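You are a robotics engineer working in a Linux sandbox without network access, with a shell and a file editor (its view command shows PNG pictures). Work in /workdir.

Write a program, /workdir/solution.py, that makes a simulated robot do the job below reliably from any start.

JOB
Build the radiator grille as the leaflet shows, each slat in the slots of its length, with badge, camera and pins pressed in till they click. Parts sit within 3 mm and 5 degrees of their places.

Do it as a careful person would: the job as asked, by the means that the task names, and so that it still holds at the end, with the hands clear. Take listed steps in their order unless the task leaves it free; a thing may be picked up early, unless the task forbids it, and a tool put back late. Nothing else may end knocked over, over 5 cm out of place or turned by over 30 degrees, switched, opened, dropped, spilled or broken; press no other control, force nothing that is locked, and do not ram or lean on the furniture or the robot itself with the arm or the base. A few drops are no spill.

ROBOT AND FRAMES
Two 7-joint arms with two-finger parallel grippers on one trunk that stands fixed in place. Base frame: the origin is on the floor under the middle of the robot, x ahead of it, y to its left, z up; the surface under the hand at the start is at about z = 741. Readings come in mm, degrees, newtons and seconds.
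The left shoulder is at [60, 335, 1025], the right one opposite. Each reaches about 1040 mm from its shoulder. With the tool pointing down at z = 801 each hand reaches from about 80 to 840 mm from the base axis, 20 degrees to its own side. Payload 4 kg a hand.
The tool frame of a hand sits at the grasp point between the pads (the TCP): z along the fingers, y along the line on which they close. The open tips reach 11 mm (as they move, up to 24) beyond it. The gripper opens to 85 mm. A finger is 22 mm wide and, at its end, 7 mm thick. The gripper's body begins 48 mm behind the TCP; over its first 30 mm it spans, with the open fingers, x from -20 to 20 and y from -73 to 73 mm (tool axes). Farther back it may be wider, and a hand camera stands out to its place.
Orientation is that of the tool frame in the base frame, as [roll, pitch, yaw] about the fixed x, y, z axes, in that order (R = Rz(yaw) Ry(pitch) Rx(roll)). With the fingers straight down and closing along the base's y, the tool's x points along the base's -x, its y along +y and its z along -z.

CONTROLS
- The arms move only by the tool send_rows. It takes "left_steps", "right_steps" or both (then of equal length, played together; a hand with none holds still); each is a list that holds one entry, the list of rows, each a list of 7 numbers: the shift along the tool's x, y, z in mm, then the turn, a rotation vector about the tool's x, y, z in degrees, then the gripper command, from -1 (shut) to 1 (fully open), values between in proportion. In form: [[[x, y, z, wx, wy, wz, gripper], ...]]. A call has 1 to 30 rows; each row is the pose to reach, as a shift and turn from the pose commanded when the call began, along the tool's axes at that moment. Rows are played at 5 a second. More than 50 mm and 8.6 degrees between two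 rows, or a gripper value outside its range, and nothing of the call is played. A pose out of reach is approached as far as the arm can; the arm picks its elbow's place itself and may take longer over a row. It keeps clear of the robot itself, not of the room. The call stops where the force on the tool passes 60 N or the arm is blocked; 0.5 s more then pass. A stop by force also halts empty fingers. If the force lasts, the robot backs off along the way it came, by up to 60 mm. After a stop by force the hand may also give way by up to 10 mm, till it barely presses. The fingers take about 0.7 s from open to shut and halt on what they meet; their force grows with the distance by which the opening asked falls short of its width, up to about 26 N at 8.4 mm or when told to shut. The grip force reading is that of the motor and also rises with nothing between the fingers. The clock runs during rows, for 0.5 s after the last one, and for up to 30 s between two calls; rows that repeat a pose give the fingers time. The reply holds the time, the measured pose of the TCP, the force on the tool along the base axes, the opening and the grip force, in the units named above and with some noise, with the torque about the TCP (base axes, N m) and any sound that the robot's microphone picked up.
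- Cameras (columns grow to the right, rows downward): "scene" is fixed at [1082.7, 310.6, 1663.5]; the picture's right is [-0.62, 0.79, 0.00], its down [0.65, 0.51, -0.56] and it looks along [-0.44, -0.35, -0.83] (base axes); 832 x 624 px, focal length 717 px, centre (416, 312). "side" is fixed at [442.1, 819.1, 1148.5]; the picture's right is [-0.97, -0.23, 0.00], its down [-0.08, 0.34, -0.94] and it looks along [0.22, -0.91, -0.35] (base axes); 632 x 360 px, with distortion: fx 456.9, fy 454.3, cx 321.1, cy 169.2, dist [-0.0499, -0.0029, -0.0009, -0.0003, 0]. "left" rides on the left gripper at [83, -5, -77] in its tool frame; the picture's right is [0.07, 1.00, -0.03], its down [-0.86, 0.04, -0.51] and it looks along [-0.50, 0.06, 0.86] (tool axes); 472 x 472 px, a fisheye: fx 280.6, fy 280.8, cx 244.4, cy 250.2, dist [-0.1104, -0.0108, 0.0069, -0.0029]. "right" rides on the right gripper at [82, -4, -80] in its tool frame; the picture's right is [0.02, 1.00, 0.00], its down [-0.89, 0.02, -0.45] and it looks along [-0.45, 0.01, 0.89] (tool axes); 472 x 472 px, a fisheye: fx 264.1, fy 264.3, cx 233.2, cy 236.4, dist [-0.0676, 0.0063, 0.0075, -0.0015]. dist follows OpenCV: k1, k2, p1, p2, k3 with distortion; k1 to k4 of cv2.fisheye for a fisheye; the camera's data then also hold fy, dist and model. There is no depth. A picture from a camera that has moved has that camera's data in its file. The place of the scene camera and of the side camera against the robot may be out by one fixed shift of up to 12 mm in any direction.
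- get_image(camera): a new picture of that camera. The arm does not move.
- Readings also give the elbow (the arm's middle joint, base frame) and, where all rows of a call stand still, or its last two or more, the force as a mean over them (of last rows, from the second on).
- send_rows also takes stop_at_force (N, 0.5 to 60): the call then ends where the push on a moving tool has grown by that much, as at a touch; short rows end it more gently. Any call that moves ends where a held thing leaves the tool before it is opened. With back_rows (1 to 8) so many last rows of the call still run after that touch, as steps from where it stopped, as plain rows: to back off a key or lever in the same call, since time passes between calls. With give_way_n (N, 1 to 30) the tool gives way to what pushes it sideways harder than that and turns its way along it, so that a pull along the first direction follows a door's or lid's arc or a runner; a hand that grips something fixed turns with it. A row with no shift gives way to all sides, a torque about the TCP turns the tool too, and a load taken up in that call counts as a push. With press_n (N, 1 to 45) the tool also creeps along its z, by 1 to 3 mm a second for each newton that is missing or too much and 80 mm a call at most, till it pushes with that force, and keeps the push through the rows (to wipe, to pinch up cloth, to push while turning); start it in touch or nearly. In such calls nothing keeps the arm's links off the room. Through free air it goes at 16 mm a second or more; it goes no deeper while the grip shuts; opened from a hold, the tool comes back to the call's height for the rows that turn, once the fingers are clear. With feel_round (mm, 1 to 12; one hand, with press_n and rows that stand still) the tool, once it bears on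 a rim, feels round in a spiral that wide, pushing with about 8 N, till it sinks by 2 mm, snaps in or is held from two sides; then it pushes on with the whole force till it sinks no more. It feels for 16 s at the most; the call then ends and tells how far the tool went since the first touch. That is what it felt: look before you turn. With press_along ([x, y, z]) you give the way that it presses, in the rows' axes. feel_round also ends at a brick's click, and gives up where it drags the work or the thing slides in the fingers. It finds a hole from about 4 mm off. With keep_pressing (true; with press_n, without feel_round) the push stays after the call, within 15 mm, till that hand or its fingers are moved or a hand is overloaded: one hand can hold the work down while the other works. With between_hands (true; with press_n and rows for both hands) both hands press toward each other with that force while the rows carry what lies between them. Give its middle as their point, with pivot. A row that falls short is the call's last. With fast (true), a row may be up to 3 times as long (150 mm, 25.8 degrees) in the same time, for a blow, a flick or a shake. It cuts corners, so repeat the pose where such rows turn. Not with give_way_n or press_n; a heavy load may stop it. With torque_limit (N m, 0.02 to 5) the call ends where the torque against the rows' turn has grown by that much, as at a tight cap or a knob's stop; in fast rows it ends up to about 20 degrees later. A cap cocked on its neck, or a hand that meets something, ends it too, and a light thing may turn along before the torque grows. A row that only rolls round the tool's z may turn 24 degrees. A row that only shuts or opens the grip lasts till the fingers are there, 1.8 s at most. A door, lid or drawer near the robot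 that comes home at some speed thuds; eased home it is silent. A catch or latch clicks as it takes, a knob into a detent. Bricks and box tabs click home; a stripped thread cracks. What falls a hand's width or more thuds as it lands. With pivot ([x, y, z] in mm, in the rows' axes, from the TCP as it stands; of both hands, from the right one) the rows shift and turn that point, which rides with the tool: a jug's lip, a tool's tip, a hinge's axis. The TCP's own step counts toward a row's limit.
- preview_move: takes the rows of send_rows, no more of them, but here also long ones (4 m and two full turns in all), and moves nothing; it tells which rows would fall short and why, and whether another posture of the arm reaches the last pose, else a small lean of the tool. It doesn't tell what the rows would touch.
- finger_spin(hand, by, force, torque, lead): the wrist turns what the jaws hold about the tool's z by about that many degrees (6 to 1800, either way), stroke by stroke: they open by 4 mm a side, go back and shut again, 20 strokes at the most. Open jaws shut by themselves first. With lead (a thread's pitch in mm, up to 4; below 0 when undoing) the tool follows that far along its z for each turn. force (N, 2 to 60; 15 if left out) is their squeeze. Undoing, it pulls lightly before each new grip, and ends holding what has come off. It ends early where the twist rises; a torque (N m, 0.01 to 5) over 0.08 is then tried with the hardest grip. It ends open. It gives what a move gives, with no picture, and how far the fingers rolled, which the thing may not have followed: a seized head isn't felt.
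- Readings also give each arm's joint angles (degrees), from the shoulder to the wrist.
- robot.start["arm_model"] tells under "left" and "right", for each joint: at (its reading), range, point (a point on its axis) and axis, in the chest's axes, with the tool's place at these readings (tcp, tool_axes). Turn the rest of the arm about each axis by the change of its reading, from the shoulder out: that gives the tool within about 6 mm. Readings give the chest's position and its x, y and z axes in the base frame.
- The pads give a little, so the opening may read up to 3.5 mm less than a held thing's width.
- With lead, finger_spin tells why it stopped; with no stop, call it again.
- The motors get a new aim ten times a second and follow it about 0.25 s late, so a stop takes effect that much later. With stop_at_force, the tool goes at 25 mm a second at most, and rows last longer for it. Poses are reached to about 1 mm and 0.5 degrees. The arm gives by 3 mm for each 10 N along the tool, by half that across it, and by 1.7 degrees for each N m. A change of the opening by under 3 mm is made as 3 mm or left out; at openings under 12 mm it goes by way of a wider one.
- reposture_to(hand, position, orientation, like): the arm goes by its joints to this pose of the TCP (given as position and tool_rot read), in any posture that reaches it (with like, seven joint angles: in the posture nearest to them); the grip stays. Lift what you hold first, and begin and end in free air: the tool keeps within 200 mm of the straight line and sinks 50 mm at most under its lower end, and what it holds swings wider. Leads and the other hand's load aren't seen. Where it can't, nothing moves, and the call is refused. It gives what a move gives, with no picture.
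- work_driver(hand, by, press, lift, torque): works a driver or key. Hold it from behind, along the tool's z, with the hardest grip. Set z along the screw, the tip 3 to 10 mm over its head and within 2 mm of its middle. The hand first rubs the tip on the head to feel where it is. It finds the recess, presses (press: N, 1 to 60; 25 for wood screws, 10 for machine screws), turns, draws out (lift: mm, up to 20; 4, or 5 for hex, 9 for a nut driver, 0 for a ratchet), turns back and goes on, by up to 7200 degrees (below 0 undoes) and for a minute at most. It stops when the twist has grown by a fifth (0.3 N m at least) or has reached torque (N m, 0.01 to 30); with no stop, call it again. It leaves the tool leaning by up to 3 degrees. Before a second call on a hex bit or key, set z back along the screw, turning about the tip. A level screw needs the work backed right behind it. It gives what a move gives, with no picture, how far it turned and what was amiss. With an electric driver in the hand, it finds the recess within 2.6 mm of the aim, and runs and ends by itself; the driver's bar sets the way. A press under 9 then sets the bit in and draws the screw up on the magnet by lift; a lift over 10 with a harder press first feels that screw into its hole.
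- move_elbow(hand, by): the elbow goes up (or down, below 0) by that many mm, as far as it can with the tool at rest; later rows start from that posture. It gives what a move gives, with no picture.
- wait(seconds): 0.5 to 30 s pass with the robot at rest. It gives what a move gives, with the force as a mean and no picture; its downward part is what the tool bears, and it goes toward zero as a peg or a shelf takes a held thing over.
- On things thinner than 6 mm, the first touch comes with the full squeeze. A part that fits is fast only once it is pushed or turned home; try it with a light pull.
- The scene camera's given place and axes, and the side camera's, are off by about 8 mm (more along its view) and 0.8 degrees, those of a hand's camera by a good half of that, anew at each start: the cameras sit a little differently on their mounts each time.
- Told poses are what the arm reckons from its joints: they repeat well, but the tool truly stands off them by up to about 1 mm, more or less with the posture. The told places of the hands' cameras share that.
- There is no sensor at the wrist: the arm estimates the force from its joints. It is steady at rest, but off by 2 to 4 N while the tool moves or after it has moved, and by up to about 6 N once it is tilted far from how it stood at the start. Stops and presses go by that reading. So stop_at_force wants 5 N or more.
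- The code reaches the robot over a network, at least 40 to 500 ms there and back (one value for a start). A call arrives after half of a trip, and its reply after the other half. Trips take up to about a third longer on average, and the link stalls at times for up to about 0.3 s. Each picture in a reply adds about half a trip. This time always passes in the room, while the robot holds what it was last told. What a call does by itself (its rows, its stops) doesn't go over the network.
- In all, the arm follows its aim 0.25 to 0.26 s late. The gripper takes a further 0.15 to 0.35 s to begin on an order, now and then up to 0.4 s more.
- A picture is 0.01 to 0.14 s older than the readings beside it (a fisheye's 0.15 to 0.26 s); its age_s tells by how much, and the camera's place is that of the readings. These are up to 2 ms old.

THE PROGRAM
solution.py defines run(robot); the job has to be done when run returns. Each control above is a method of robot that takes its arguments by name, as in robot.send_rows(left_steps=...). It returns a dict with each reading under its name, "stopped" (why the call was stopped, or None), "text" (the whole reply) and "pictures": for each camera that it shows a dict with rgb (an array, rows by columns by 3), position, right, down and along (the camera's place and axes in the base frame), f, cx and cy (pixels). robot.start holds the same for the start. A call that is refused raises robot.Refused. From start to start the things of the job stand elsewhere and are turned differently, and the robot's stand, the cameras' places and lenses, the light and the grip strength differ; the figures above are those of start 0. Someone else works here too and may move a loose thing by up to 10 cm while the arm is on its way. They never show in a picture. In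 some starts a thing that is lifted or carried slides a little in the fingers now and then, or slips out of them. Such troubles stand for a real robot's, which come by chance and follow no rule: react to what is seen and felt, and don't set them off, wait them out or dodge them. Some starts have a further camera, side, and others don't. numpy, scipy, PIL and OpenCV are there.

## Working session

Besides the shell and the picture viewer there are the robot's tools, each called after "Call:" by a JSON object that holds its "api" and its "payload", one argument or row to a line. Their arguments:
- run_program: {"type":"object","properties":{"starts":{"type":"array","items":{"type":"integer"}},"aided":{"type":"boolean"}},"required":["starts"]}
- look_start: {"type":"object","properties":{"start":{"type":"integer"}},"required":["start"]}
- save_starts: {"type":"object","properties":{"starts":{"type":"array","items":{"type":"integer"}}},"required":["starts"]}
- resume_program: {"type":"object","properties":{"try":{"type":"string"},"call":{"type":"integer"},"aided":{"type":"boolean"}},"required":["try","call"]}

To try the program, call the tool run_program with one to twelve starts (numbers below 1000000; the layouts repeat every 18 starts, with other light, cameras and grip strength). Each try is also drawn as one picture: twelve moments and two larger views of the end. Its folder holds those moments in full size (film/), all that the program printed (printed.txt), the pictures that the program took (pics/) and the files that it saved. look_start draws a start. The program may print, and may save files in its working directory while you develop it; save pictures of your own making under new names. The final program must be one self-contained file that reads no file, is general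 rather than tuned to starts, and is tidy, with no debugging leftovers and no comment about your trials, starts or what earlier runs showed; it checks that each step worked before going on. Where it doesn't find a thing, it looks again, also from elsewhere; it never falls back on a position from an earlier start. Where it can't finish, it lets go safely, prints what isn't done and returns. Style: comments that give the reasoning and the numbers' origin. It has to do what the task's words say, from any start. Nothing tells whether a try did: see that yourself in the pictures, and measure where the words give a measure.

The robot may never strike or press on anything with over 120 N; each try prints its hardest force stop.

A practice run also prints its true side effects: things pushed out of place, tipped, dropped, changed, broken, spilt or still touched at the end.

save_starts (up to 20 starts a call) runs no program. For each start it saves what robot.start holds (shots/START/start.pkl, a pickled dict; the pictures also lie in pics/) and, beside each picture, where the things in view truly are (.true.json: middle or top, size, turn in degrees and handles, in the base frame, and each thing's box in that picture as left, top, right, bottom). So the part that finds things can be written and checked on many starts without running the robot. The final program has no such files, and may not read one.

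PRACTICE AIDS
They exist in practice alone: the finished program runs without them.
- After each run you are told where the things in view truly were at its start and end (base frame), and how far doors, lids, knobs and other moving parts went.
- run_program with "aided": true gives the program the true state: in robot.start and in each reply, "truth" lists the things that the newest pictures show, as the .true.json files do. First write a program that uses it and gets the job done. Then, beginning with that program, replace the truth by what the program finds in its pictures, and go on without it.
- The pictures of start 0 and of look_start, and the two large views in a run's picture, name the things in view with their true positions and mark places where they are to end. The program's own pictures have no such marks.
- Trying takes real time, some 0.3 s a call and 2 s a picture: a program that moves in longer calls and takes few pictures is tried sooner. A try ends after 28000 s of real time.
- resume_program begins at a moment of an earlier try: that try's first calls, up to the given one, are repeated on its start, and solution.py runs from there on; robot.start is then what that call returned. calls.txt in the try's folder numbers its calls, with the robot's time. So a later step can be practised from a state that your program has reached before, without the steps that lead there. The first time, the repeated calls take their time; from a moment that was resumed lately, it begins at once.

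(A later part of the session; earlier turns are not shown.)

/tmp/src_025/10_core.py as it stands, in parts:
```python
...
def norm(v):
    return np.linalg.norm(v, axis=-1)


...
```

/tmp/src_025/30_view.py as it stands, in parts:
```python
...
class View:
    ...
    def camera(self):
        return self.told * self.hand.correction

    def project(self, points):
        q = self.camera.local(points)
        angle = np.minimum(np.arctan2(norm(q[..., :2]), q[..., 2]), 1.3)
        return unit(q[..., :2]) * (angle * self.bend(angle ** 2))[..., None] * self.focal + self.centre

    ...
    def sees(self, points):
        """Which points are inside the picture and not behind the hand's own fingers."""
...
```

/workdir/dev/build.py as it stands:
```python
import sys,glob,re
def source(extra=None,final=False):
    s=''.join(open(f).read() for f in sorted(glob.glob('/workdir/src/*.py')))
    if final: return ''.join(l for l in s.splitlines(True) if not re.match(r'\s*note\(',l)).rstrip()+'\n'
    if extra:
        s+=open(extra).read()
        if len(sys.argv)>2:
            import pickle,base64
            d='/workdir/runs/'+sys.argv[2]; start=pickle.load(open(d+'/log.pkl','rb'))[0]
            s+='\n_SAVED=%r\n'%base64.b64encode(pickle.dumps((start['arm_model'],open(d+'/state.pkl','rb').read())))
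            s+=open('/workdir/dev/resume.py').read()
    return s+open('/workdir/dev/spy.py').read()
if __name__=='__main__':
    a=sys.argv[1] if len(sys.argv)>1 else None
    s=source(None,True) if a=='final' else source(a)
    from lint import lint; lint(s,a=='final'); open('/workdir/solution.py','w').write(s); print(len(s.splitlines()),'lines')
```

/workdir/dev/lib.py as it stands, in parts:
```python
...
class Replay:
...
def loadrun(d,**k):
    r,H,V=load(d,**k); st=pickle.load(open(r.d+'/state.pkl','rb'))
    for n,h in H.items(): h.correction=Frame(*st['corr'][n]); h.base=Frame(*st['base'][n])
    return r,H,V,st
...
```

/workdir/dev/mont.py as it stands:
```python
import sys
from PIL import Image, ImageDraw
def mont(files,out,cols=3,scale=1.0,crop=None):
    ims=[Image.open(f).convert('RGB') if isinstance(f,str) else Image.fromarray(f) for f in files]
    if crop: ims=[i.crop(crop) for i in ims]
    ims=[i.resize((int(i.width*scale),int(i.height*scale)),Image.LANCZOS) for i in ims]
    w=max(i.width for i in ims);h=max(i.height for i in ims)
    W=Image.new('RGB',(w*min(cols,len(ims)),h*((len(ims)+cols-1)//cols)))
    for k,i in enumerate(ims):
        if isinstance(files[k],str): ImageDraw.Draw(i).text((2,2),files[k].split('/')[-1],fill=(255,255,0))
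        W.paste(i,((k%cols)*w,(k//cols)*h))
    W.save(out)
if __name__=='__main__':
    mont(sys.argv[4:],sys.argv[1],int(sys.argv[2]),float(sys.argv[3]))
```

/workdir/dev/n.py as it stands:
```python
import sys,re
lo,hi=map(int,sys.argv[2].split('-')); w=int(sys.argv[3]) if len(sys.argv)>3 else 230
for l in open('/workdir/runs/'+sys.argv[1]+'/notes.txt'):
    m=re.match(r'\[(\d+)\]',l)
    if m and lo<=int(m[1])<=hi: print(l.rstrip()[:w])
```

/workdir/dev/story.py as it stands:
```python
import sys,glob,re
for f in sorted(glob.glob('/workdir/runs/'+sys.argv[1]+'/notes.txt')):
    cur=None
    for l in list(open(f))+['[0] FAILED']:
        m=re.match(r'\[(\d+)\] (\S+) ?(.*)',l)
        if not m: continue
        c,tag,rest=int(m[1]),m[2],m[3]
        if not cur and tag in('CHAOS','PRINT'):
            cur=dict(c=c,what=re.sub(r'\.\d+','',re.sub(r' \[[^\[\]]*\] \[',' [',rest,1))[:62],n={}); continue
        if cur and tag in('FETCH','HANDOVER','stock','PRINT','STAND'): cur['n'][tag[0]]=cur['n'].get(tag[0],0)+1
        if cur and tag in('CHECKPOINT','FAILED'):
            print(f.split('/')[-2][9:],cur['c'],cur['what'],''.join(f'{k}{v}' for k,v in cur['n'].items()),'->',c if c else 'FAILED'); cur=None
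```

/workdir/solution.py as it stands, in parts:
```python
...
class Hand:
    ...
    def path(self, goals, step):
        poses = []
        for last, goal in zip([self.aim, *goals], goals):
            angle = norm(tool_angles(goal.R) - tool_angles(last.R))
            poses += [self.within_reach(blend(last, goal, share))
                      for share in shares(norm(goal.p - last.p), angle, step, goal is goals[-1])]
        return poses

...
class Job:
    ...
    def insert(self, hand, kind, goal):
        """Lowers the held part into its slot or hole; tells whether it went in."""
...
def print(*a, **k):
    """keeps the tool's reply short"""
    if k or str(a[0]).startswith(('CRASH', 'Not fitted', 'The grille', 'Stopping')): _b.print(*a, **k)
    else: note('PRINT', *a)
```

Call:
{"api": "run_program", "payload": {
  "starts": [100,101,102,103,104,105,106,107,108,109],
  "aided": true
}}

```text
start 100: the program ran to its end; ended at 1401 s after 648 calls; force stops 0; side effects: none; picture: runs/026_start100/film.png
truly, at the start (base frame, mm): longest slat middle [707.0, -534.0, 752.0], turned -103.0 degrees; longest slat middle [605.0, 235.0, 752.0], turned 95.0 degrees; long slat middle [653.0, 133.0, 752.0], turned -117.0 degrees; long slat middle [587.0, -489.0, 752.0], turned -78.0 degrees; medium slat middle [830.0, 198.0, 752.0], turned -69.0 degrees; medium slat middle [533.0, -370.0, 752.0], turned -103.0 degrees; short slat middle [648.0, -360.0, 752.0], turned -57.0 degrees; short slat middle [621.0, -448.0, 752.0], turned -97.0 degrees; shortest slat middle [702.0, 366.0, 752.0], turned -100.0 degrees; shortest slat middle [571.0, 187.0, 752.0], turned 123.0 degrees; centre bar middle [565.0, 307.0, 750.0], turned -67.0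 degrees; grille surround middle [567.0, -149.0, 746.0], turned -79.0 degrees; ring badge middle [710.0, 240.0, 756.0], turned -85.0 degrees; front camera middle [715.0, 184.0, 758.0], turned -85.0 degrees; push pin middle [757.0, -330.0, 760.0], turned -85.0 degrees; push pin middle [760.0, -363.0, 760.0], turned -85.0 degrees
truly, at the end (base frame, mm): longest slat middle [717.0, -121.0, 767.0], turned -85.0 degrees; longest slat middle [710.0, -39.0, 767.0], turned 95.0 degrees; long slat middle [712.0, -14.0, 767.0], turned -85.0 degrees; long slat middle [722.0, -145.0, 767.0], turned -85.0 degrees; medium slat middle [713.0, 11.0, 767.0], turned -85.0 degrees; medium slat middle [728.0, -170.0, 767.0], turned -85.0 degrees; short slat middle [717.0, 36.0, 767.0], turned -85.0 degrees; short slat middle [735.0, -194.0, 767.0], turned -85.0 degrees; shortest slat middle [743.0, -219.0, 767.0], turned -85.0 degrees; shortest slat middle [720.0, 62.0, 767.0], turned 95.0 degrees; centre bar middle [710.0, -80.0, 765.0], turned -85.0 degrees; grille surround middle [711.0, -81.0, 771.0], turned -85.0 degrees; ring badge middle [725.0, -79.0, 773.0], turned -86.0 degrees; front camera middle [685.0, -82.0, 775.0], turned -164.0 degrees; push pin middle [768.0, -76.0, 772.0], turned 106.0 degrees; push pin middle [665.0, -3.0, 772.0], turned -82.0 degrees
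The grille is built.

start 101: the program ran to its end; ended at 1531 s after 885 calls; force stops 0; side effects: none; picture: runs/026_start101/film.png
truly, at the start (base frame, mm): longest slat middle [570.0, 173.0, 762.0], turned -97.0 degrees; longest slat middle [543.0, -370.0, 762.0], turned -91.0 degrees; long slat middle [569.0, 217.0, 762.0], turned -109.0 degrees; long slat middle [772.0, 371.0, 762.0], turned -72.0 degrees; medium slat middle [779.0, -519.0, 762.0], turned -108.0 degrees; medium slat middle [728.0, 325.0, 762.0], turned -71.0 degrees; short slat middle [564.0, -453.0, 762.0], turned 121.0 degrees; short slat middle [522.0, -414.0, 762.0], turned -107.0 degrees; shortest slat middle [530.0, -317.0, 762.0], turned 86.0 degrees; shortest slat middle [851.0, 267.0, 762.0], turned -64.0 degrees; centre bar middle [605.0, 357.0, 759.0], turned -105.0 degrees; grille surround middle [521.0, -76.0, 755.0], turned -96.0 degrees; ring badge middle [730.0, 241.0, 766.0], turned -93.0 degrees; front camera middle [727.0, 177.0, 768.0], turned -93.0 degrees; push pin middle [705.0, -324.0, 771.0], turned -93.0 degrees; push pin middle [703.0, -362.0, 771.0], turned -93.0 degrees
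truly, at the end (base frame, mm): longest slat middle [695.0, -33.0, 779.0], turned -92.0 degrees; longest slat middle [690.0, -127.0, 779.0], turned -93.0 degrees; long slat middle [699.0, -4.0, 779.0], turned -93.0 degrees; long slat middle [693.0, -156.0, 779.0], turned -93.0 degrees; medium slat middle [696.0, -186.0, 779.0], turned -93.0 degrees; medium slat middle [705.0, 24.0, 779.0], turned -93.0 degrees; short slat middle [700.0, -215.0, 779.0], turned 87.0 degrees; short slat middle [712.0, 53.0, 779.0], turned -93.0 degrees; shortest slat middle [706.0, -244.0, 779.0], turned 87.0 degrees; shortest slat middle [720.0, 82.0, 779.0], turned -92.0 degrees; centre bar middle [688.0, -80.0, 776.0], turned -93.0 degrees; grille surround middle [689.0, -80.0, 783.0], turned -92.0 degrees; ring badge middle [730.0, 241.0, 766.0], turned -93.0 degrees; front camera middle [727.0, 177.0, 768.0], turned -93.0 degrees; push pin middle [755.0, -83.0, 785.0], turned 25.0 degrees; push pin middle [647.0, 15.0, 785.0], turned -92.0 degrees
Stopping: the pin couldn't be fitted.
Not fitted: pin, badge, camera

start 102: the program ran to its end; ended at 2729 s after 1250 calls; force stops 0; side effects: none; picture: runs/026_start102/film.png
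truly, at the start (base frame, mm): longest slat middle [632.0, -418.0, 754.0], turned 113.0 degrees; longest slat middle [575.0, 255.0, 754.0], turned -95.0 degrees; long slat middle [808.0, 342.0, 754.0], turned 124.0 degrees; long slat middle [482.0, -412.0, 754.0], turned -87.0 degrees; medium slat middle [619.0, -320.0, 754.0], turned -103.0 degrees; medium slat middle [610.0, -365.0, 754.0], turned -77.0 degrees; short slat middle [457.0, 222.0, 754.0], turned -65.0 degrees; short slat middle [596.0, 406.0, 754.0], turned -105.0 degrees; shortest slat middle [597.0, 146.0, 754.0], turned 102.0 degrees; shortest slat middle [627.0, -554.0, 754.0], turned 64.0 degrees; centre bar middle [529.0, 353.0, 751.0], turned -72.0 degrees; grille surround middle [492.0, -100.0, 747.0], turned -93.0 degrees; ring badge middle [708.0, 268.0, 757.0], turned -89.0 degrees; front camera middle [709.0, 208.0, 759.0], turned -89.0 degrees; push pin middle [719.0, -301.0, 762.0], turned -89.0 degrees; push pin middle [719.0, -336.0, 762.0], turned -89.0 degrees
truly, at the end (base frame, mm): longest slat middle [692.0, -96.0, 770.0], turned -89.0 degrees; longest slat middle [690.0, -10.0, 770.0], turned -89.0 degrees; long slat middle [693.0, 17.0, 770.0], turned 91.0 degrees; long slat middle [696.0, -123.0, 770.0], turned -89.0 degrees; medium slat middle [697.0, 44.0, 770.0], turned -89.0 degrees; medium slat middle [701.0, -150.0, 770.0], turned -89.0 degrees; short slat middle [702.0, 71.0, 770.0], turned -89.0 degrees; short slat middle [706.0, -177.0, 770.0], turned -89.0 degrees; shortest slat middle [707.0, 99.0, 770.0], turned 91.0 degrees; shortest slat middle [713.0, -204.0, 770.0], turned 91.0 degrees; centre bar middle [688.0, -53.0, 767.0], turned -89.0 degrees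; grille surround middle [687.0, -53.0, 773.0], turned -89.0 degrees; ring badge middle [708.0, 268.0, 757.0], turned -89.0 degrees; front camera middle [709.0, 208.0, 759.0], turned -89.0 degrees; push pin middle [618.0, -80.0, 748.0], turned 54.0 degrees; push pin middle [749.0, -52.0, 775.0], turned -89.0 degrees
Stopping: the pin couldn't be fitted.
Not fitted: pin, badge, camera

start 103: the program did not end by itself; ended at 573 s after 271 calls; force stops 0; side effects: the hand isn't clear of grille slat2r; picture: runs/026_start103/film.png
truly, at the start (base frame, mm): longest slat middle [588.0, 164.0, 745.0], turned 83.0 degrees; longest slat middle [605.0, -318.0, 745.0], turned -71.0 degrees; long slat middle [578.0, 248.0, 745.0], turned -55.0 degrees; long slat middle [624.0, -421.0, 745.0], turned -89.0 degrees; medium slat middle [614.0, -278.0, 745.0], turned 97.0 degrees; medium slat middle [596.0, 332.0, 745.0], turned -82.0 degrees; short slat middle [573.0, -360.0, 745.0], turned -67.0 degrees; short slat middle [806.0, 315.0, 745.0], turned -92.0 degrees; shortest slat middle [678.0, 414.0, 745.0], turned -103.0 degrees; shortest slat middle [665.0, -483.0, 745.0], turned -91.0 degrees; centre bar middle [567.0, 393.0, 742.0], turned -99.0 degrees; grille surround middle [506.0, -72.0, 738.0], turned -78.0 degrees; ring badge middle [711.0, 293.0, 748.0], turned -87.0 degrees; front camera middle [714.0, 234.0, 750.0], turned -87.0 degrees; push pin middle [743.0, -275.0, 753.0], turned -87.0 degrees; push pin middle [745.0, -310.0, 753.0], turned -87.0 degrees
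truly, at the end (base frame, mm): longest slat middle [704.0, 15.0, 761.0], turned 93.0 degrees; longest slat middle [709.0, -72.0, 761.0], turned -87.0 degrees; long slat middle [705.0, 42.0, 761.0], turned -87.0 degrees; long slat middle [713.0, -99.0, 761.0], turned -87.0 degrees; medium slat middle [614.0, -278.0, 745.0], turned 97.0 degrees; medium slat middle [603.0, 337.0, 745.0], turned -81.0 degrees; short slat middle [573.0, -360.0, 745.0], turned -67.0 degrees; short slat middle [806.0, 315.0, 745.0], turned -92.0 degrees; shortest slat middle [678.0, 414.0, 745.0], turned -103.0 degrees; shortest slat middle [665.0, -483.0, 745.0], turned -91.0 degrees; centre bar middle [702.0, -29.0, 758.0], turned -87.0 degrees; grille surround middle [506.0, -72.0, 738.0], turned -78.0 degrees; ring badge middle [711.0, 293.0, 748.0], turned -87.0 degrees; front camera middle [714.0, 234.0, 750.0], turned -87.0 degrees; push pin middle [743.0, -275.0, 753.0], turned -87.0 degrees; push pin middle [745.0, -310.0, 753.0], turned -87.0 degrees

start 104: the program ran to its end; ended at 951 s after 432 calls; force stops 0; side effects: none; picture: runs/026_start104/film.png
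truly, at the start (base frame, mm): longest slat middle [613.0, 204.0, 746.0], turned -79.0 degrees; longest slat middle [557.0, -359.0, 746.0], turned -89.0 degrees; long slat middle [660.0, -280.0, 746.0], turned 75.0 degrees; long slat middle [584.0, -424.0, 746.0], turned -106.0 degrees; medium slat middle [795.0, 363.0, 746.0], turned -99.0 degrees; medium slat middle [584.0, 239.0, 746.0], turned -98.0 degrees; short slat middle [548.0, 300.0, 746.0], turned -82.0 degrees; short slat middle [713.0, 443.0, 746.0], turned -72.0 degrees; shortest slat middle [524.0, -308.0, 746.0], turned -73.0 degrees; shortest slat middle [792.0, -447.0, 746.0], turned 119.0 degrees; centre bar middle [570.0, 389.0, 744.0], turned -109.0 degrees; grille surround middle [518.0, -59.0, 740.0], turned -99.0 degrees; ring badge middle [718.0, 293.0, 750.0], turned -89.0 degrees; front camera middle [719.0, 228.0, 752.0], turned -89.0 degrees; push pin middle [730.0, -273.0, 756.0], turned -89.0 degrees; push pin middle [730.0, -311.0, 756.0], turned -89.0 degrees
truly, at the end (base frame, mm): longest slat middle [700.0, 16.0, 764.0], turned -89.0 degrees; longest slat middle [482.0, -508.0, 739.0], turned -90.0 degrees; long slat middle [660.0, -280.0, 746.0], turned 75.0 degrees; long slat middle [584.0, -424.0, 746.0], turned -106.0 degrees; medium slat middle [795.0, 363.0, 746.0], turned -99.0 degrees; medium slat middle [584.0, 239.0, 746.0], turned -98.0 degrees; short slat middle [548.0, 300.0, 746.0], turned -82.0 degrees; short slat middle [713.0, 443.0, 746.0], turned -72.0 degrees; shortest slat middle [524.0, -308.0, 746.0], turned -73.0 degrees; shortest slat middle [792.0, -447.0, 746.0], turned 119.0 degrees; centre bar middle [697.0, -30.0, 761.0], turned -89.0 degrees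; grille surround middle [518.0, -59.0, 740.0], turned -99.0 degrees; ring badge middle [718.0, 293.0, 750.0], turned -89.0 degrees; front camera middle [719.0, 228.0, 752.0], turned -89.0 degrees; push pin middle [730.0, -273.0, 756.0], turned -89.0 degrees; push pin middle [730.0, -311.0, 756.0], turned -89.0 degrees
Stopping: the longest slat couldn't be fitted.
Not fitted: longest slat, long slat, long slat, medium slat, medium slat, short slat, short slat, shortest slat, shortest slat, surround, pin, pin, pin, pin, pin, badge, camera

start 105: the program ran to its end; ended at 1925 s after 804 calls; force stops 1, the hardest at 60 N; side effects: none; picture: runs/026_start105/film.png
truly, at the start (base frame, mm): longest slat middle [593.0, -439.0, 757.0], turned -104.0 degrees; longest slat middle [534.0, -314.0, 757.0], turned -108.0 degrees; long slat middle [575.0, 199.0, 757.0], turned 87.0 degrees; long slat middle [589.0, 317.0, 757.0], turned 111.0 degrees; medium slat middle [800.0, 358.0, 757.0], turned 77.0 degrees; medium slat middle [578.0, 264.0, 757.0], turned 100.0 degrees; short slat middle [736.0, 447.0, 757.0], turned -61.0 degrees; short slat middle [613.0, -273.0, 757.0], turned -69.0 degrees; shortest slat middle [691.0, -473.0, 757.0], turned -61.0 degrees; shortest slat middle [651.0, -218.0, 757.0], turned -107.0 degrees; centre bar middle [536.0, 356.0, 754.0], turned -81.0 degrees; grille surround middle [509.0, -43.0, 750.0], turned -85.0 degrees; ring badge middle [699.0, 302.0, 760.0], turned -87.0 degrees; front camera middle [702.0, 237.0, 763.0], turned -87.0 degrees; push pin middle [724.0, -264.0, 766.0], turned -87.0 degrees; push pin middle [726.0, -301.0, 766.0], turned -87.0 degrees
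truly, at the end (base frame, mm): longest slat middle [692.0, -69.0, 774.0], turned -87.0 degrees; longest slat middle [688.0, 25.0, 774.0], turned -87.0 degrees; long slat middle [691.0, 54.0, 774.0], turned 93.0 degrees; long slat middle [697.0, -98.0, 774.0], turned 93.0 degrees; medium slat middle [703.0, -126.0, 774.0], turned 93.0 degrees; medium slat middle [693.0, 83.0, 774.0], turned 93.0 degrees; short slat middle [698.0, 112.0, 774.0], turned -87.0 degrees; short slat middle [710.0, -155.0, 774.0], turned -87.0 degrees; shortest slat middle [718.0, -184.0, 774.0], turned -87.0 degrees; shortest slat middle [703.0, 141.0, 774.0], turned -87.0 degrees; centre bar middle [686.0, -22.0, 771.0], turned -87.0 degrees; grille surround middle [686.0, -22.0, 778.0], turned -88.0 degrees; ring badge middle [703.0, -21.0, 781.0], turned -88.0 degrees; front camera middle [657.0, -23.0, 783.0], turned -91.0 degrees; push pin middle [758.0, -168.0, 780.0], turned -76.0 degrees; push pin middle [753.0, -19.0, 780.0], turned -87.0 degrees
The grille is built.

start 106: the program ran to its end; ended at 2535 s after 1196 calls; force stops 0; side effects: none; picture: runs/026_start106/film.png
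truly, at the start (base frame, mm): longest slat middle [546.0, -406.0, 759.0], turned 78.0 degrees; longest slat middle [623.0, 161.0, 759.0], turned 65.0 degrees; long slat middle [643.0, 97.0, 759.0], turned 97.0 degrees; long slat middle [568.0, -357.0, 759.0], turned -76.0 degrees; medium slat middle [547.0, 240.0, 759.0], turned 78.0 degrees; medium slat middle [813.0, 240.0, 759.0], turned 58.0 degrees; short slat middle [689.0, -623.0, 759.0], turned 83.0 degrees; short slat middle [750.0, 310.0, 759.0], turned -108.0 degrees; shortest slat middle [421.0, -413.0, 759.0], turned -111.0 degrees; shortest slat middle [448.0, -495.0, 759.0], turned -111.0 degrees; centre bar middle [547.0, 293.0, 757.0], turned -90.0 degrees; grille surround middle [505.0, -90.0, 753.0], turned -88.0 degrees; ring badge middle [746.0, 183.0, 763.0], turned -96.0 degrees; front camera middle [739.0, 123.0, 765.0], turned -96.0 degrees; push pin middle [684.0, -383.0, 768.0], turned -96.0 degrees; push pin middle [680.0, -418.0, 768.0], turned -96.0 degrees
truly, at the end (base frame, mm): longest slat middle [693.0, -90.0, 775.0], turned 84.0 degrees; longest slat middle [683.0, -177.0, 775.0], turned 84.0 degrees; long slat middle [699.0, -64.0, 775.0], turned 84.0 degrees; long slat middle [684.0, -204.0, 775.0], turned -96.0 degrees; medium slat middle [707.0, -37.0, 775.0], turned 84.0 degrees; medium slat middle [685.0, -231.0, 775.0], turned 84.0 degrees; short slat middle [687.0, -259.0, 775.0], turned 83.0 degrees; short slat middle [715.0, -12.0, 775.0], turned -96.0 degrees; shortest slat middle [724.0, 14.0, 775.0], turned -96.0 degrees; shortest slat middle [691.0, -286.0, 775.0], turned -96.0 degrees; centre bar middle [685.0, -133.0, 773.0], turned -96.0 degrees; grille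 surround middle [685.0, -133.0, 779.0], turned -96.0 degrees; ring badge middle [746.0, 183.0, 763.0], turned -96.0 degrees; front camera middle [739.0, 123.0, 765.0], turned -96.0 degrees; push pin middle [746.0, -140.0, 781.0], turned -96.0 degrees; push pin middle [652.0, -42.0, 781.0], turned -96.0 degrees
Stopping: the pin couldn't be fitted.
Not fitted: pin, badge, camera

start 107: the program ran to its end; ended at 1787 s after 742 calls; force stops 0; side effects: none; picture: runs/026_start107/film.png
truly, at the start (base frame, mm): longest slat middle [808.0, 235.0, 760.0], turned -76.0 degrees; longest slat middle [473.0, -371.0, 760.0], turned -100.0 degrees; long slat middle [512.0, 213.0, 760.0], turned -84.0 degrees; long slat middle [561.0, 133.0, 760.0], turned -90.0 degrees; medium slat middle [741.0, -476.0, 760.0], turned -82.0 degrees; medium slat middle [570.0, -494.0, 760.0], turned -130.0 degrees; short slat middle [625.0, 186.0, 760.0], turned -83.0 degrees; short slat middle [559.0, -348.0, 760.0], turned -77.0 degrees; shortest slat middle [735.0, 336.0, 760.0], turned -94.0 degrees; shortest slat middle [590.0, -371.0, 760.0], turned -85.0 degrees; centre bar middle [509.0, 339.0, 757.0], turned -119.0 degrees; grille surround middle [522.0, -84.0, 753.0], turned -94.0 degrees; ring badge middle [709.0, 231.0, 764.0], turned -94.0 degrees; front camera middle [706.0, 171.0, 766.0], turned -94.0 degrees; push pin middle [673.0, -336.0, 769.0], turned -94.0 degrees; push pin middle [671.0, -371.0, 769.0], turned -94.0 degrees
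truly, at the end (base frame, mm): longest slat middle [664.0, -132.0, 776.0], turned -94.0 degrees; longest slat middle [669.0, -44.0, 776.0], turned -94.0 degrees; long slat middle [665.0, -159.0, 776.0], turned -94.0 degrees; long slat middle [675.0, -16.0, 776.0], turned -94.0 degrees; medium slat middle [667.0, -187.0, 776.0], turned -94.0 degrees; medium slat middle [680.0, 11.0, 776.0], turned -94.0 degrees; short slat middle [688.0, 38.0, 776.0], turned -94.0 degrees; short slat middle [671.0, -215.0, 776.0], turned -94.0 degrees; shortest slat middle [504.0, 280.0, 760.0], turned -42.0 degrees; shortest slat middle [695.0, 64.0, 776.0], turned -94.0 degrees; centre bar middle [662.0, -88.0, 774.0], turned -94.0 degrees; grille surround middle [522.0, -84.0, 753.0], turned -95.0 degrees; ring badge middle [709.0, 231.0, 764.0], turned -94.0 degrees; front camera middle [706.0, 171.0, 766.0], turned -94.0 degrees; push pin middle [673.0, -336.0, 769.0], turned -94.0 degrees; push pin middle [671.0, -371.0, 769.0], turned -94.0 degrees
Stopping: the shortest slat couldn't be fitted.
Not fitted: shortest slat, surround, pin, pin, pin, pin, pin, badge, camera

start 108: the program ran to its end; ended at 2500 s after 1279 calls; force stops 0; side effects: none; picture: runs/026_start108/film.png
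truly, at the start (base frame, mm): longest slat middle [782.0, 264.0, 753.0], turned -96.0 degrees; longest slat middle [634.0, 164.0, 753.0], turned -84.0 degrees; long slat middle [706.0, -600.0, 753.0], turned -119.0 degrees; long slat middle [508.0, 107.0, 753.0], turned -101.0 degrees; medium slat middle [592.0, -390.0, 753.0], turned 70.0 degrees; medium slat middle [475.0, -497.0, 753.0], turned 77.0 degrees; short slat middle [568.0, -466.0, 753.0], turned 70.0 degrees; short slat middle [723.0, 351.0, 753.0], turned 75.0 degrees; shortest slat middle [646.0, 104.0, 753.0], turned 70.0 degrees; shortest slat middle [429.0, -393.0, 753.0], turned 97.0 degrees; centre bar middle [632.0, 267.0, 751.0], turned -94.0 degrees; grille surround middle [501.0, -119.0, 747.0], turned -90.0 degrees; ring badge middle [737.0, 178.0, 756.0], turned -96.0 degrees; front camera middle [731.0, 123.0, 758.0], turned -96.0 degrees; push pin middle [680.0, -391.0, 761.0], turned -96.0 degrees; push pin middle [677.0, -423.0, 761.0], turned -96.0 degrees
truly, at the end (base frame, mm): longest slat middle [678.0, -177.0, 768.0], turned -96.0 degrees; longest slat middle [687.0, -97.0, 768.0], turned -96.0 degrees; long slat middle [680.0, -203.0, 768.0], turned 84.0 degrees; long slat middle [692.0, -72.0, 768.0], turned -96.0 degrees; medium slat middle [699.0, -47.0, 768.0], turned 84.0 degrees; medium slat middle [681.0, -228.0, 768.0], turned 84.0 degrees; short slat middle [683.0, -253.0, 768.0], turned 84.0 degrees; short slat middle [707.0, -23.0, 768.0], turned 84.0 degrees; shortest slat middle [714.0, 2.0, 768.0], turned 84.0 degrees; shortest slat middle [686.0, -279.0, 768.0], turned 84.0 degrees; centre bar middle [679.0, -136.0, 765.0], turned -96.0 degrees; grille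 surround middle [679.0, -137.0, 771.0], turned -96.0 degrees; ring badge middle [737.0, 178.0, 756.0], turned -96.0 degrees; front camera middle [731.0, 123.0, 758.0], turned -96.0 degrees; push pin middle [737.0, -142.0, 773.0], turned -95.0 degrees; push pin middle [608.0, -216.0, 747.0], turned 167.0 degrees
Stopping: the pin couldn't be fitted.
Not fitted: pin, badge, camera

start 109: the program ran to its end; ended at 1870 s after 792 calls; force stops 0; side effects: none; picture: runs/026_start109/film.png
truly, at the start (base frame, mm): longest slat middle [467.0, 258.0, 759.0], turned 73.0 degrees; longest slat middle [499.0, 344.0, 759.0], turned 111.0 degrees; long slat middle [799.0, 353.0, 759.0], turned 142.0 degrees; long slat middle [614.0, 249.0, 759.0], turned 115.0 degrees; medium slat middle [629.0, -245.0, 759.0], turned 95.0 degrees; medium slat middle [515.0, -278.0, 759.0], turned 77.0 degrees; short slat middle [631.0, -286.0, 759.0], turned 82.0 degrees; short slat middle [665.0, -454.0, 759.0], turned 70.0 degrees; shortest slat middle [537.0, -370.0, 759.0], turned -80.0 degrees; shortest slat middle [593.0, 465.0, 759.0], turned -119.0 degrees; centre bar middle [514.0, 411.0, 757.0], turned -97.0 degrees; grille surround middle [527.0, -11.0, 753.0], turned -95.0 degrees; ring badge middle [688.0, 333.0, 763.0], turned -85.0 degrees; front camera middle [694.0, 272.0, 765.0], turned -85.0 degrees; push pin middle [738.0, -234.0, 768.0], turned -85.0 degrees; push pin middle [741.0, -269.0, 768.0], turned -85.0 degrees
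truly, at the end (base frame, mm): longest slat middle [689.0, 54.0, 776.0], turned 95.0 degrees; longest slat middle [697.0, -33.0, 776.0], turned 95.0 degrees; long slat middle [703.0, -60.0, 776.0], turned 95.0 degrees; long slat middle [691.0, 82.0, 776.0], turned 95.0 degrees; medium slat middle [692.0, 110.0, 776.0], turned 95.0 degrees; medium slat middle [710.0, -87.0, 776.0], turned 95.0 degrees; short slat middle [696.0, 138.0, 776.0], turned 95.0 degrees; short slat middle [718.0, -114.0, 776.0], turned 95.0 degrees; shortest slat middle [726.0, -140.0, 776.0], turned -85.0 degrees; shortest slat middle [700.0, 165.0, 776.0], turned -85.0 degrees; centre bar middle [689.0, 11.0, 773.0], turned -85.0 degrees; grille surround middle [690.0, 10.0, 779.0], turned -85.0 degrees; ring badge middle [705.0, 12.0, 782.0], turned -85.0 degrees; front camera middle [662.0, 8.0, 784.0], turned -82.0 degrees; push pin middle [752.0, 16.0, 781.0], turned -85.0 degrees; push pin middle [640.0, 95.0, 781.0], turned -85.0 degrees
The grille is built.
```

```bash
cd /workdir; python dev/story.py '026*' 2>/dev/null; ls runs/026_start103; tail -5 runs/026_start103/notes.txt | cut -c1-200; tail -3 runs/026_start103/calls.txt | cut -c1-300; cat runs/026_start103/printed.txt; free -g; nproc
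```

```text
100 255 shortest slat: no hand reaches both the part and its seat; try P1F1 -> 291
100 321 pin [([610, -185, 747], 78, 90)] P1s1F1 -> 417
100 429 pin [([768, -76, 772], 106, 0), ([665, -3, 786], -85, 0)] P1 -> 440
100 536 camera [([670, 149, 749], 23, 86)] P1s1F1 -> 634
101 210 short slat [([559, -159, 773], -99, 16)] P1s1 -> 268
101 351 pin [([556, -183, 755], -104, 77)] P1s1F1 -> 453
101 552 pin [] P1s9 -> FAILED
102 90 centre bar [([688, -54, 767], -89, 0)] P1 -> 94
102 102 longest slat [([575, 254, 754], -95, 0)] P1s1 -> 160
102 170 longest slat [([592, -158, 753], 1, 91)] P2s2F3H2 -> 341
102 421 short slat [([455, 225, 754], -65, 0)] P1s1 -> 477
102 522 shortest slat [([624, -516, 754], 68, 0)] P1s1 -> 580
102 610 pin [([606, -105, 748], 0, 90)] P2s1F4 -> 703
102 737 pin [([618, -80, 748], 54, 90)] P1F8 -> 830
103 87 centre bar [([565, 292, 742], -103, 0)] P2s1F1 -> 172
104 89 centre bar [([656, -32, 770], -85, 10)] P2F4 -> 159
104 186 longest slat [([562, -180, 752], -39, 90)] P1s4F3 -> FAILED
105 174 medium slat [([580, 237, 757], 98, 0)] P1s1 -> 232
105 360 pin [([579, -23, 750], -89, 81)] P2s1F4 -> 454
105 628 pin [([518, -293, 750], -174, 90)] P1s1F1 -> 724
106 90 centre bar [([685, -133, 773], -97, 0)] P1 -> 94
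106 103 longest slat [([597, 43, 759], 2, 87)] P1s1 -> 161
106 346 short slat [([676, -577, 759], 83, 0)] P1s1 -> 403
106 533 pin [([652, -42, 781], -96, 0)] P1F8 -> 638
106 702 pin: the fingers get no hold of the fallen part; trying again. s8F28P7 -> FAILED
107 251 shortest slat [([617, 95, 763], 55, 103)] P1s1F1 -> 321
108 87 centre bar: the fingers didn't shut on the part; trying again. P2s2 -> 197
108 205 longest slat [([637, 166, 753], -89, 0)] P1s1 -> 262
108 305 long slat [([696, -614, 746], -117, 90)] P1s1F1 -> 381
108 425 short slat [([614, 22, 753], 89, 0)] P1s1 -> 482
108 586 pin [([608, -217, 747], -98, 83)] P1F8 -> 674
108 785 pin: the fingers get no hold of the fallen part; trying again. s8F28P7 -> FAILED
109 121 longest slat [([551, 41, 767], 101, 9)] P1s1 -> 179
109 205 long slat [([564, 53, 760], 175, 90), ([691, 82, 776], 95, 0)] P1s1F1H1 -> 296
109 542 pin [] P2s1F3 -> 680
109 709 camera [([694, 272, 765], -82, 0)] P2s1 -> 777
calls.txt
film
film.png
notes.txt
pics
printed.txt
solution.py
state.pkl
[263] SEATED? long slat <[0.13, -0.04, 0.0] 0.20> 0.93 ('long slat', [713.0, -99.0, 761.0], -87.0, 0, 748.0)
[263] CHECKPOINT 5
[267] SIGHT medium slat left 15 <[0.17, -0.49, -0.0] 0.01> 0.76
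[269] fit 0.94
[269] INSPECT medium slat -> medium slat (0, 0) <[602.52, 335.94, 732.24] 8.51> 0.6899999976158142 ('medium slat', [603.0, 337.0, 745.0], -81.0, 0, 732.0)
269 563.1 s get_image
270 569.5 s send_rows
271 572.9 s send_rows
               total        used        free      shared  buff/cache   available
Mem:               3           0           3           0           0           3
Swap:              0           0           0
2
```

```bash
cd /workdir && dmesg 2>/dev/null | tail -5; cat /sys/fs/cgroup/memory.events /sys/fs/cgroup/memory.peak /sys/fs/cgroup/memory.max 2>/dev/null; grep -h cpu runs/026*/notes.txt | tr '\n' ' '; cat > dev/replay.py <<'E'
"""replays a run's calls through a solution file (default: the run's own)"""
import sys,resource,runpy,os; sys.path.insert(0,'/workdir/dev')
import lib
d=sys.argv[1]; f=os.path.abspath(sys.argv[2]) if len(sys.argv)>2 else f'/workdir/runs/{d}/solution.py'
r=lib.Replay(d); os.makedirs('/tmp/rp',exist_ok=True); os.chdir('/tmp/rp')
print('before',resource.getrusage(0).ru_maxrss/1e3)
try: runpy.run_path(f)['run'](r)
except r.End as e: print(e)
print('calls',r.i,'peak MB',resource.getrusage(0).ru_maxrss/1e3,'cpu',resource.getrusage(0).ru_utime)
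E
python dev/replay.py 026_start105
```

```text
[648] cpu 58.13 [885] cpu 80.37 [1250] cpu 104.2 [432] cpu 98.18 [804] cpu 70.43 [1196] cpu 88.4 [742] cpu 69.3 [1279] cpu 116.84 [792] cpu 70.9 before 119.164
The grille is built.
calls 804 peak MB 479.332 cpu 72.758555
```

```bash
cd /workdir && python dev/n.py 026_start101 545-600 200| grep -v reply; python dev/n.py 026_start102 605-660 200 | grep -v reply;  python dev/n.py 026_start102 735-770 200 | grep -v reply;  python dev/n.py 026_start102 815-1250 200 | grep -v reply | head -50
```

```text
[546] SIGHT pin right 15 <[0.4, 0.43, -0.0] 0.02> 0.8
[548] INSPECT pin -> pin (0, 0) <[697.99, -473.03, 755.13] -2.34> 0.92 ('shortest slat', [706.0, -244.0, 779.0], 87.0, 0, 766.0)
[551] grip 13.7 13.71 [0.16, 0.67, 0.29]
[552] CHAOS pin [696.9, -473.2, 827.7] []
[552] PRINT pin: chaos.
[556] changes []
[556] LOST pin ('push pin', [755.0, -83.0, 785.0], 25.0, 0, 769.0)
[593] stock []
[605] INSPECT pin -> pin (0, 0) <[719.63, -301.18, 747.65] 1.34> 0.92 ('push pin', [719.0, -301.0, 762.0], -89.0, 0, 747.0)
[608] grip 12.9 12.73 [-0.05, 0.02, 0.64]
[610] CHAOS pin [591.3, -94.0, 840.9] [([606.0, -105.0, 748.0], 0.0, 90)]
[610] PRINT pin: chaos.
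[614] changes []
[614] LOST pin ('push pin', [606.0, -105.0, 748.0], 0.0, 90, 742.0)
[649] stock [('pin', -90, 608.0, -105.0, 0.9)]
[653] round [((0, 0), (0.4)), ((-90, 0), (0.86)), ((0, 180), (0.21))]
[653] INSPECT pin -> pin (-90, 0) <[607.67, -104.36, 740.96] 90.41> 0.86 ('push pin', [606.0, -105.0, 748.0], 0.0, 90, 742.0)
[657] FETCH [0.13, 0.66, 31.5] 0.0
[735] grip 12.9 12.73 [0.41, -0.4, 0.64]
[737] CHAOS pin [604.8, -141.8, 840.9] [([618.0, -80.0, 748.0], 54.0, 90)]
[737] PRINT pin: chaos.
[741] changes [(371, [618.0, -99.0], 45, 16, -86)]
[741] LOST pin ('push pin', [618.0, -80.0, 748.0], 54.0, 90, 741.0)
[745] FETCH [0.25, -0.34, 37.13] 0.0
[749] changes [(373, [618.0, -99.0], 45, 16, -86)]
[749] LOST pin ('push pin', [618.0, -80.0, 748.0], 54.0, 90, 741.0)
[753] FETCH [0.04, 0.07, 34.13] 0.0
[757] changes [(374, [617.0, -99.0], 45, 15, -86)]
[757] LOST pin ('push pin', [618.0, -80.0, 748.0], 54.0, 90, 741.0)
[761] FETCH [0.43, -0.17, 36.12] 0.0
[765] changes [(375, [617.0, -99.0], 45, 15, -86)]
[765] LOST pin ('push pin', [618.0, -80.0, 748.0], 54.0, 90, 741.0)
[769] FETCH [-0.25, -0.38, 36.22] 0.0
[815] HOLD <[-0.1, -0.26, 0.02] 0.00> 0.73 <[-0.96, -0.32, 0.33] 0.00> 0 0.87 [608.17, -141.96, 795.27] ('push pin', [618.0, -80.0, 748.0], 54.0, 90, 741.0)
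[818] INSERT [-0.31, -1.07, -5.46]
[819] PUSHED [-0.91, -1.27, 4.37]
[824] PROBE x 4.8
[825] PRESS 28 [-0.24, 0.11, 0.27] [-2.5, 0.6, 1.7]
[829] PROBE x -0.1
[830] CHECKPOINT 15
[865] stock [('pin', -90, 555.0, -100.0, 0.87)]
[869] round [((0, 0), (0.25)), ((-90, 0), (0.86)), ((0, 180), (0.26))]
[869] INSPECT pin -> pin (-90, 0) <[554.06, -100.42, 741.09] 47.31> 0.86 ('push pin', [618.0, -80.0, 748.0], 54.0, 90, 741.0)
[872] FETCH [0.74, -0.38, 0.2] 12.9
[881] round [((0, 0), (0.11)), ((-90, 0), (0.84)), ((0, 180), (0.18))]
[881] INSPECT None -> pin (-90, 0) <[514.64, -280.12, 741.79] -0.16> 0.84 ('shortest slat', [713.0, -204.0, 770.0], 91.0, 0, 757.0)
[885] round [((0, 0), (0.12)), ((-90, 0), (0.85)), ((0, 180), (0.14))]
[885] INSPECT pin -> pin (-90, 0) <[514.53, -280.03, 741.45] 0.23> 0.85 ('shortest slat', [713.0, -204.0, 770.0], 91.0, 0, 757.0)
[888] grip 12.9 12.73 [0.22, -0.43, 0.13]
[897] round [((0, 0), (0.82)), ((-90, 0), (0.36)), ((0, 180), (0.46))]
[897] INSPECT None -> pin (0, 0) <[514.53, -279.59, 739.56] 1.34> 0.82 ('shortest slat', [713.0, -204.0, 770.0], 91.0, 0, 757.0)
[899] SIGHT pin right 20 <[-0.41, 0.34, 0.0] 0.17> 0.73
[901] INSPECT pin -> pin (0, 0) <[514.28, -279.84, 739.56] 1.34> 0.95 ('shortest slat', [713.0, -204.0, 770.0], 91.0, 0, 757.0)
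[904] grip 12.9 12.73 [-0.17, 0.15, 0.14]
[907] HOLD <[-0.08, 0.0, 0.01] 0.00> 0.44 <[-0.98, -0.28, 0.83] -0.00> 0 0.79 [622.09, 83.36, 795.32] ('short slat', [702.0, 71.0, 770.0], -89.0, 0, 757.0)
[910] INSERT [-0.67, -0.22, -5.84]
[911] PUSHED [-1.27, -0.92, 3.38]
[916] PROBE x 5.49
[917] PRESS 28 [-0.48, 0.44, 0.55] [-1.4, -1.1, 3.9]
[921] PROBE x 0.19
[922] CHECKPOINT 16
[959] stock []
[994] stock []
[1029] stock []
[1064] stock []
[1099] stock []
[1134] stock []
[1169] stock []
[1203] stock []
[1239] stock []
[1250] END
[1250] cpu 104.2
```

```bash
cd /workdir; cat > dev/at.py <<'E'
"""at.py RUN:lo-hi:x,y,z ... the best (up to 3) views of a spot among those calls -> v/a.png"""
import sys; sys.path.insert(0,'dev')
from lib import *
rows=[]
for a in sys.argv[1:]:
    d,rg,p=a.split(':'); lo,hi=map(int,rg.split('-')); p=np.array(eval(p),float)
    r,H,V,st=loadrun(d,upto=hi,only=range(lo,hi+1))
    vs=sorted([(k,v) for k,v in V.items() if lo<=k<=hi and v.sees(p[None])[0]],key=lambda e:norm(e[1].camera.p-p))[:4]; ims=[]
    for k,v in vs:
        u=v.project(p); im=cv2.getRectSubPix(v.rgb,(100,100),tuple(map(float,u)))
        im=cv2.resize((255*(im/255.)**.65).astype(np.uint8),(300,300),interpolation=cv2.INTER_CUBIC)
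        cv2.putText(im,f'{d[9:]}:{k} {np.round(v.camera.p-p).astype(int)}',(2,12),0,.42,(255,255,0)); ims.append(im)
    rows.append(np.hstack(ims+[np.zeros((300,300,3),np.uint8)]*(4-len(ims))))
Image.fromarray(np.vstack(rows)).save('v/a.png')
E
python dev/at.py 026_start101:557-593:698,-473,765 026_start102:925-959:618,-80,748 026_start108:590-790:608,-216,747 026_start106:520-560:652,-42,790; python dev/n.py 026_start106 526-560 180 | grep -v reply; python dev/n.py 026_start106 625-720 180 | grep -v reply | head -30;  python dev/n.py 026_start108 586-600 180 | grep -v reply;  python dev/n.py 026_start108 725-790 180 | grep -v reply
```

```text
[528] grip 12.8 12.76 [-0.05, -0.31, 0.49]
[532] HOLD <[-0.11, 0.11, 0.01] -0.00> 0.86 <[-0.57, -0.0, 0.09] -0.00> 0 0.81 [637.09, 11.61, 799.43] ('push pin', [652.0, -42.0, 781.0], -96.0, 0, 766.0)
[533] CHAOS pin [687.3, 5.2, 845.1] [([652.0, -42.0, 781.0], -96.0, 0)]
[533] PRINT pin: chaos.
[537] changes [(91, [682.0, 40.0], 16, 8, 49)]
[537] LOST pin ('push pin', [652.0, -42.0, 781.0], -96.0, 0, 766.0)
[542] FETCH [-0.13, -1.11, 37.26] 0.0
[547] changes [(104, [682.0, 40.0], 18, 9, 50)]
[547] LOST pin ('push pin', [652.0, -42.0, 781.0], -96.0, 0, 766.0)
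[552] FETCH [-0.59, 0.05, 34.76] 0.0
[557] changes [(98, [682.0, 39.0], 17, 9, 53)]
[557] LOST pin ('push pin', [652.0, -42.0, 781.0], -96.0, 0, 766.0)
[628] HOLD <[-0.14, 0.1, 0.02] -0.00> 0.76 <[-0.66, -0.02, 0.13] -0.00> 0 0.86 [635.86, 11.77, 800.33] ('push pin', [652.0, -42.0, 781.0], -96.0, 0, 766.0)
[631] INSERT [-0.68, -0.09, -5.33]
[632] PUSHED [-1.48, -0.49, 0.43]
[637] PROBE x 1.0
[638] CHECKPOINT 16
[674] stock [('pin', 180, 672.0, 44.0, 0.93)]
[678] round [((0, 0), (0.18)), ((-90, 0), (0.82)), ((0, 180), (0.26))]
[678] INSPECT pin -> pin (-90, 0) <[678.51, 47.69, 746.89] -150.62> 0.82 ('shortest slat', [724.0, 14.0, 775.0], -96.0, 0, 763.0)
[682] FETCH [0.39, 0.41, 36.89] 0.0
[688] FETCH [-0.01, -0.39, 33.99] 0.0
[694] FETCH [0.19, -0.33, 36.19] 0.0
[700] FETCH [0.4, 0.76, 35.39] 0.0
[702] PRINT pin: the fingers get no hold of the fallen part; trying again.
[586] CHAOS pin [591.6, -196.2, 834.9] [([608.0, -217.0, 747.0], -98.0, 83)]
[586] PRINT pin: chaos.
[590] changes [(217, [615.0, -190.0], 30, 11, 84)]
[590] LOST pin ('push pin', [737.0, -142.0, 773.0], -95.0, 0, 759.0)
[594] FETCH [0.16, 0.02, 35.14] 0.0
[598] changes [(212, [615.0, -190.0], 30, 11, 85)]
[598] LOST pin ('push pin', [737.0, -142.0, 773.0], -95.0, 0, 759.0)
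[757] stock [('pin', -90, 611.0, -215.0, 0.99)]
[761] round [((0, 0), (0.6)), ((-90, 0), (0.87)), ((0, 180), (0.34))]
[761] INSPECT pin -> pin (-90, 0) <[608.89, -214.77, 738.94] 76.95> 0.87 ('push pin', [608.0, -216.0, 747.0], 167.0, 90, 741.0)
[765] FETCH [-0.19, -0.33, 39.75] 0.0
[771] FETCH [0.01, 0.07, 42.55] 0.0
[777] FETCH [0.17, -0.05, 44.15] 0.0
[783] FETCH [0.44, -0.51, 33.85] 0.0
[785] PRINT pin: the fingers get no hold of the fallen part; trying again.
```

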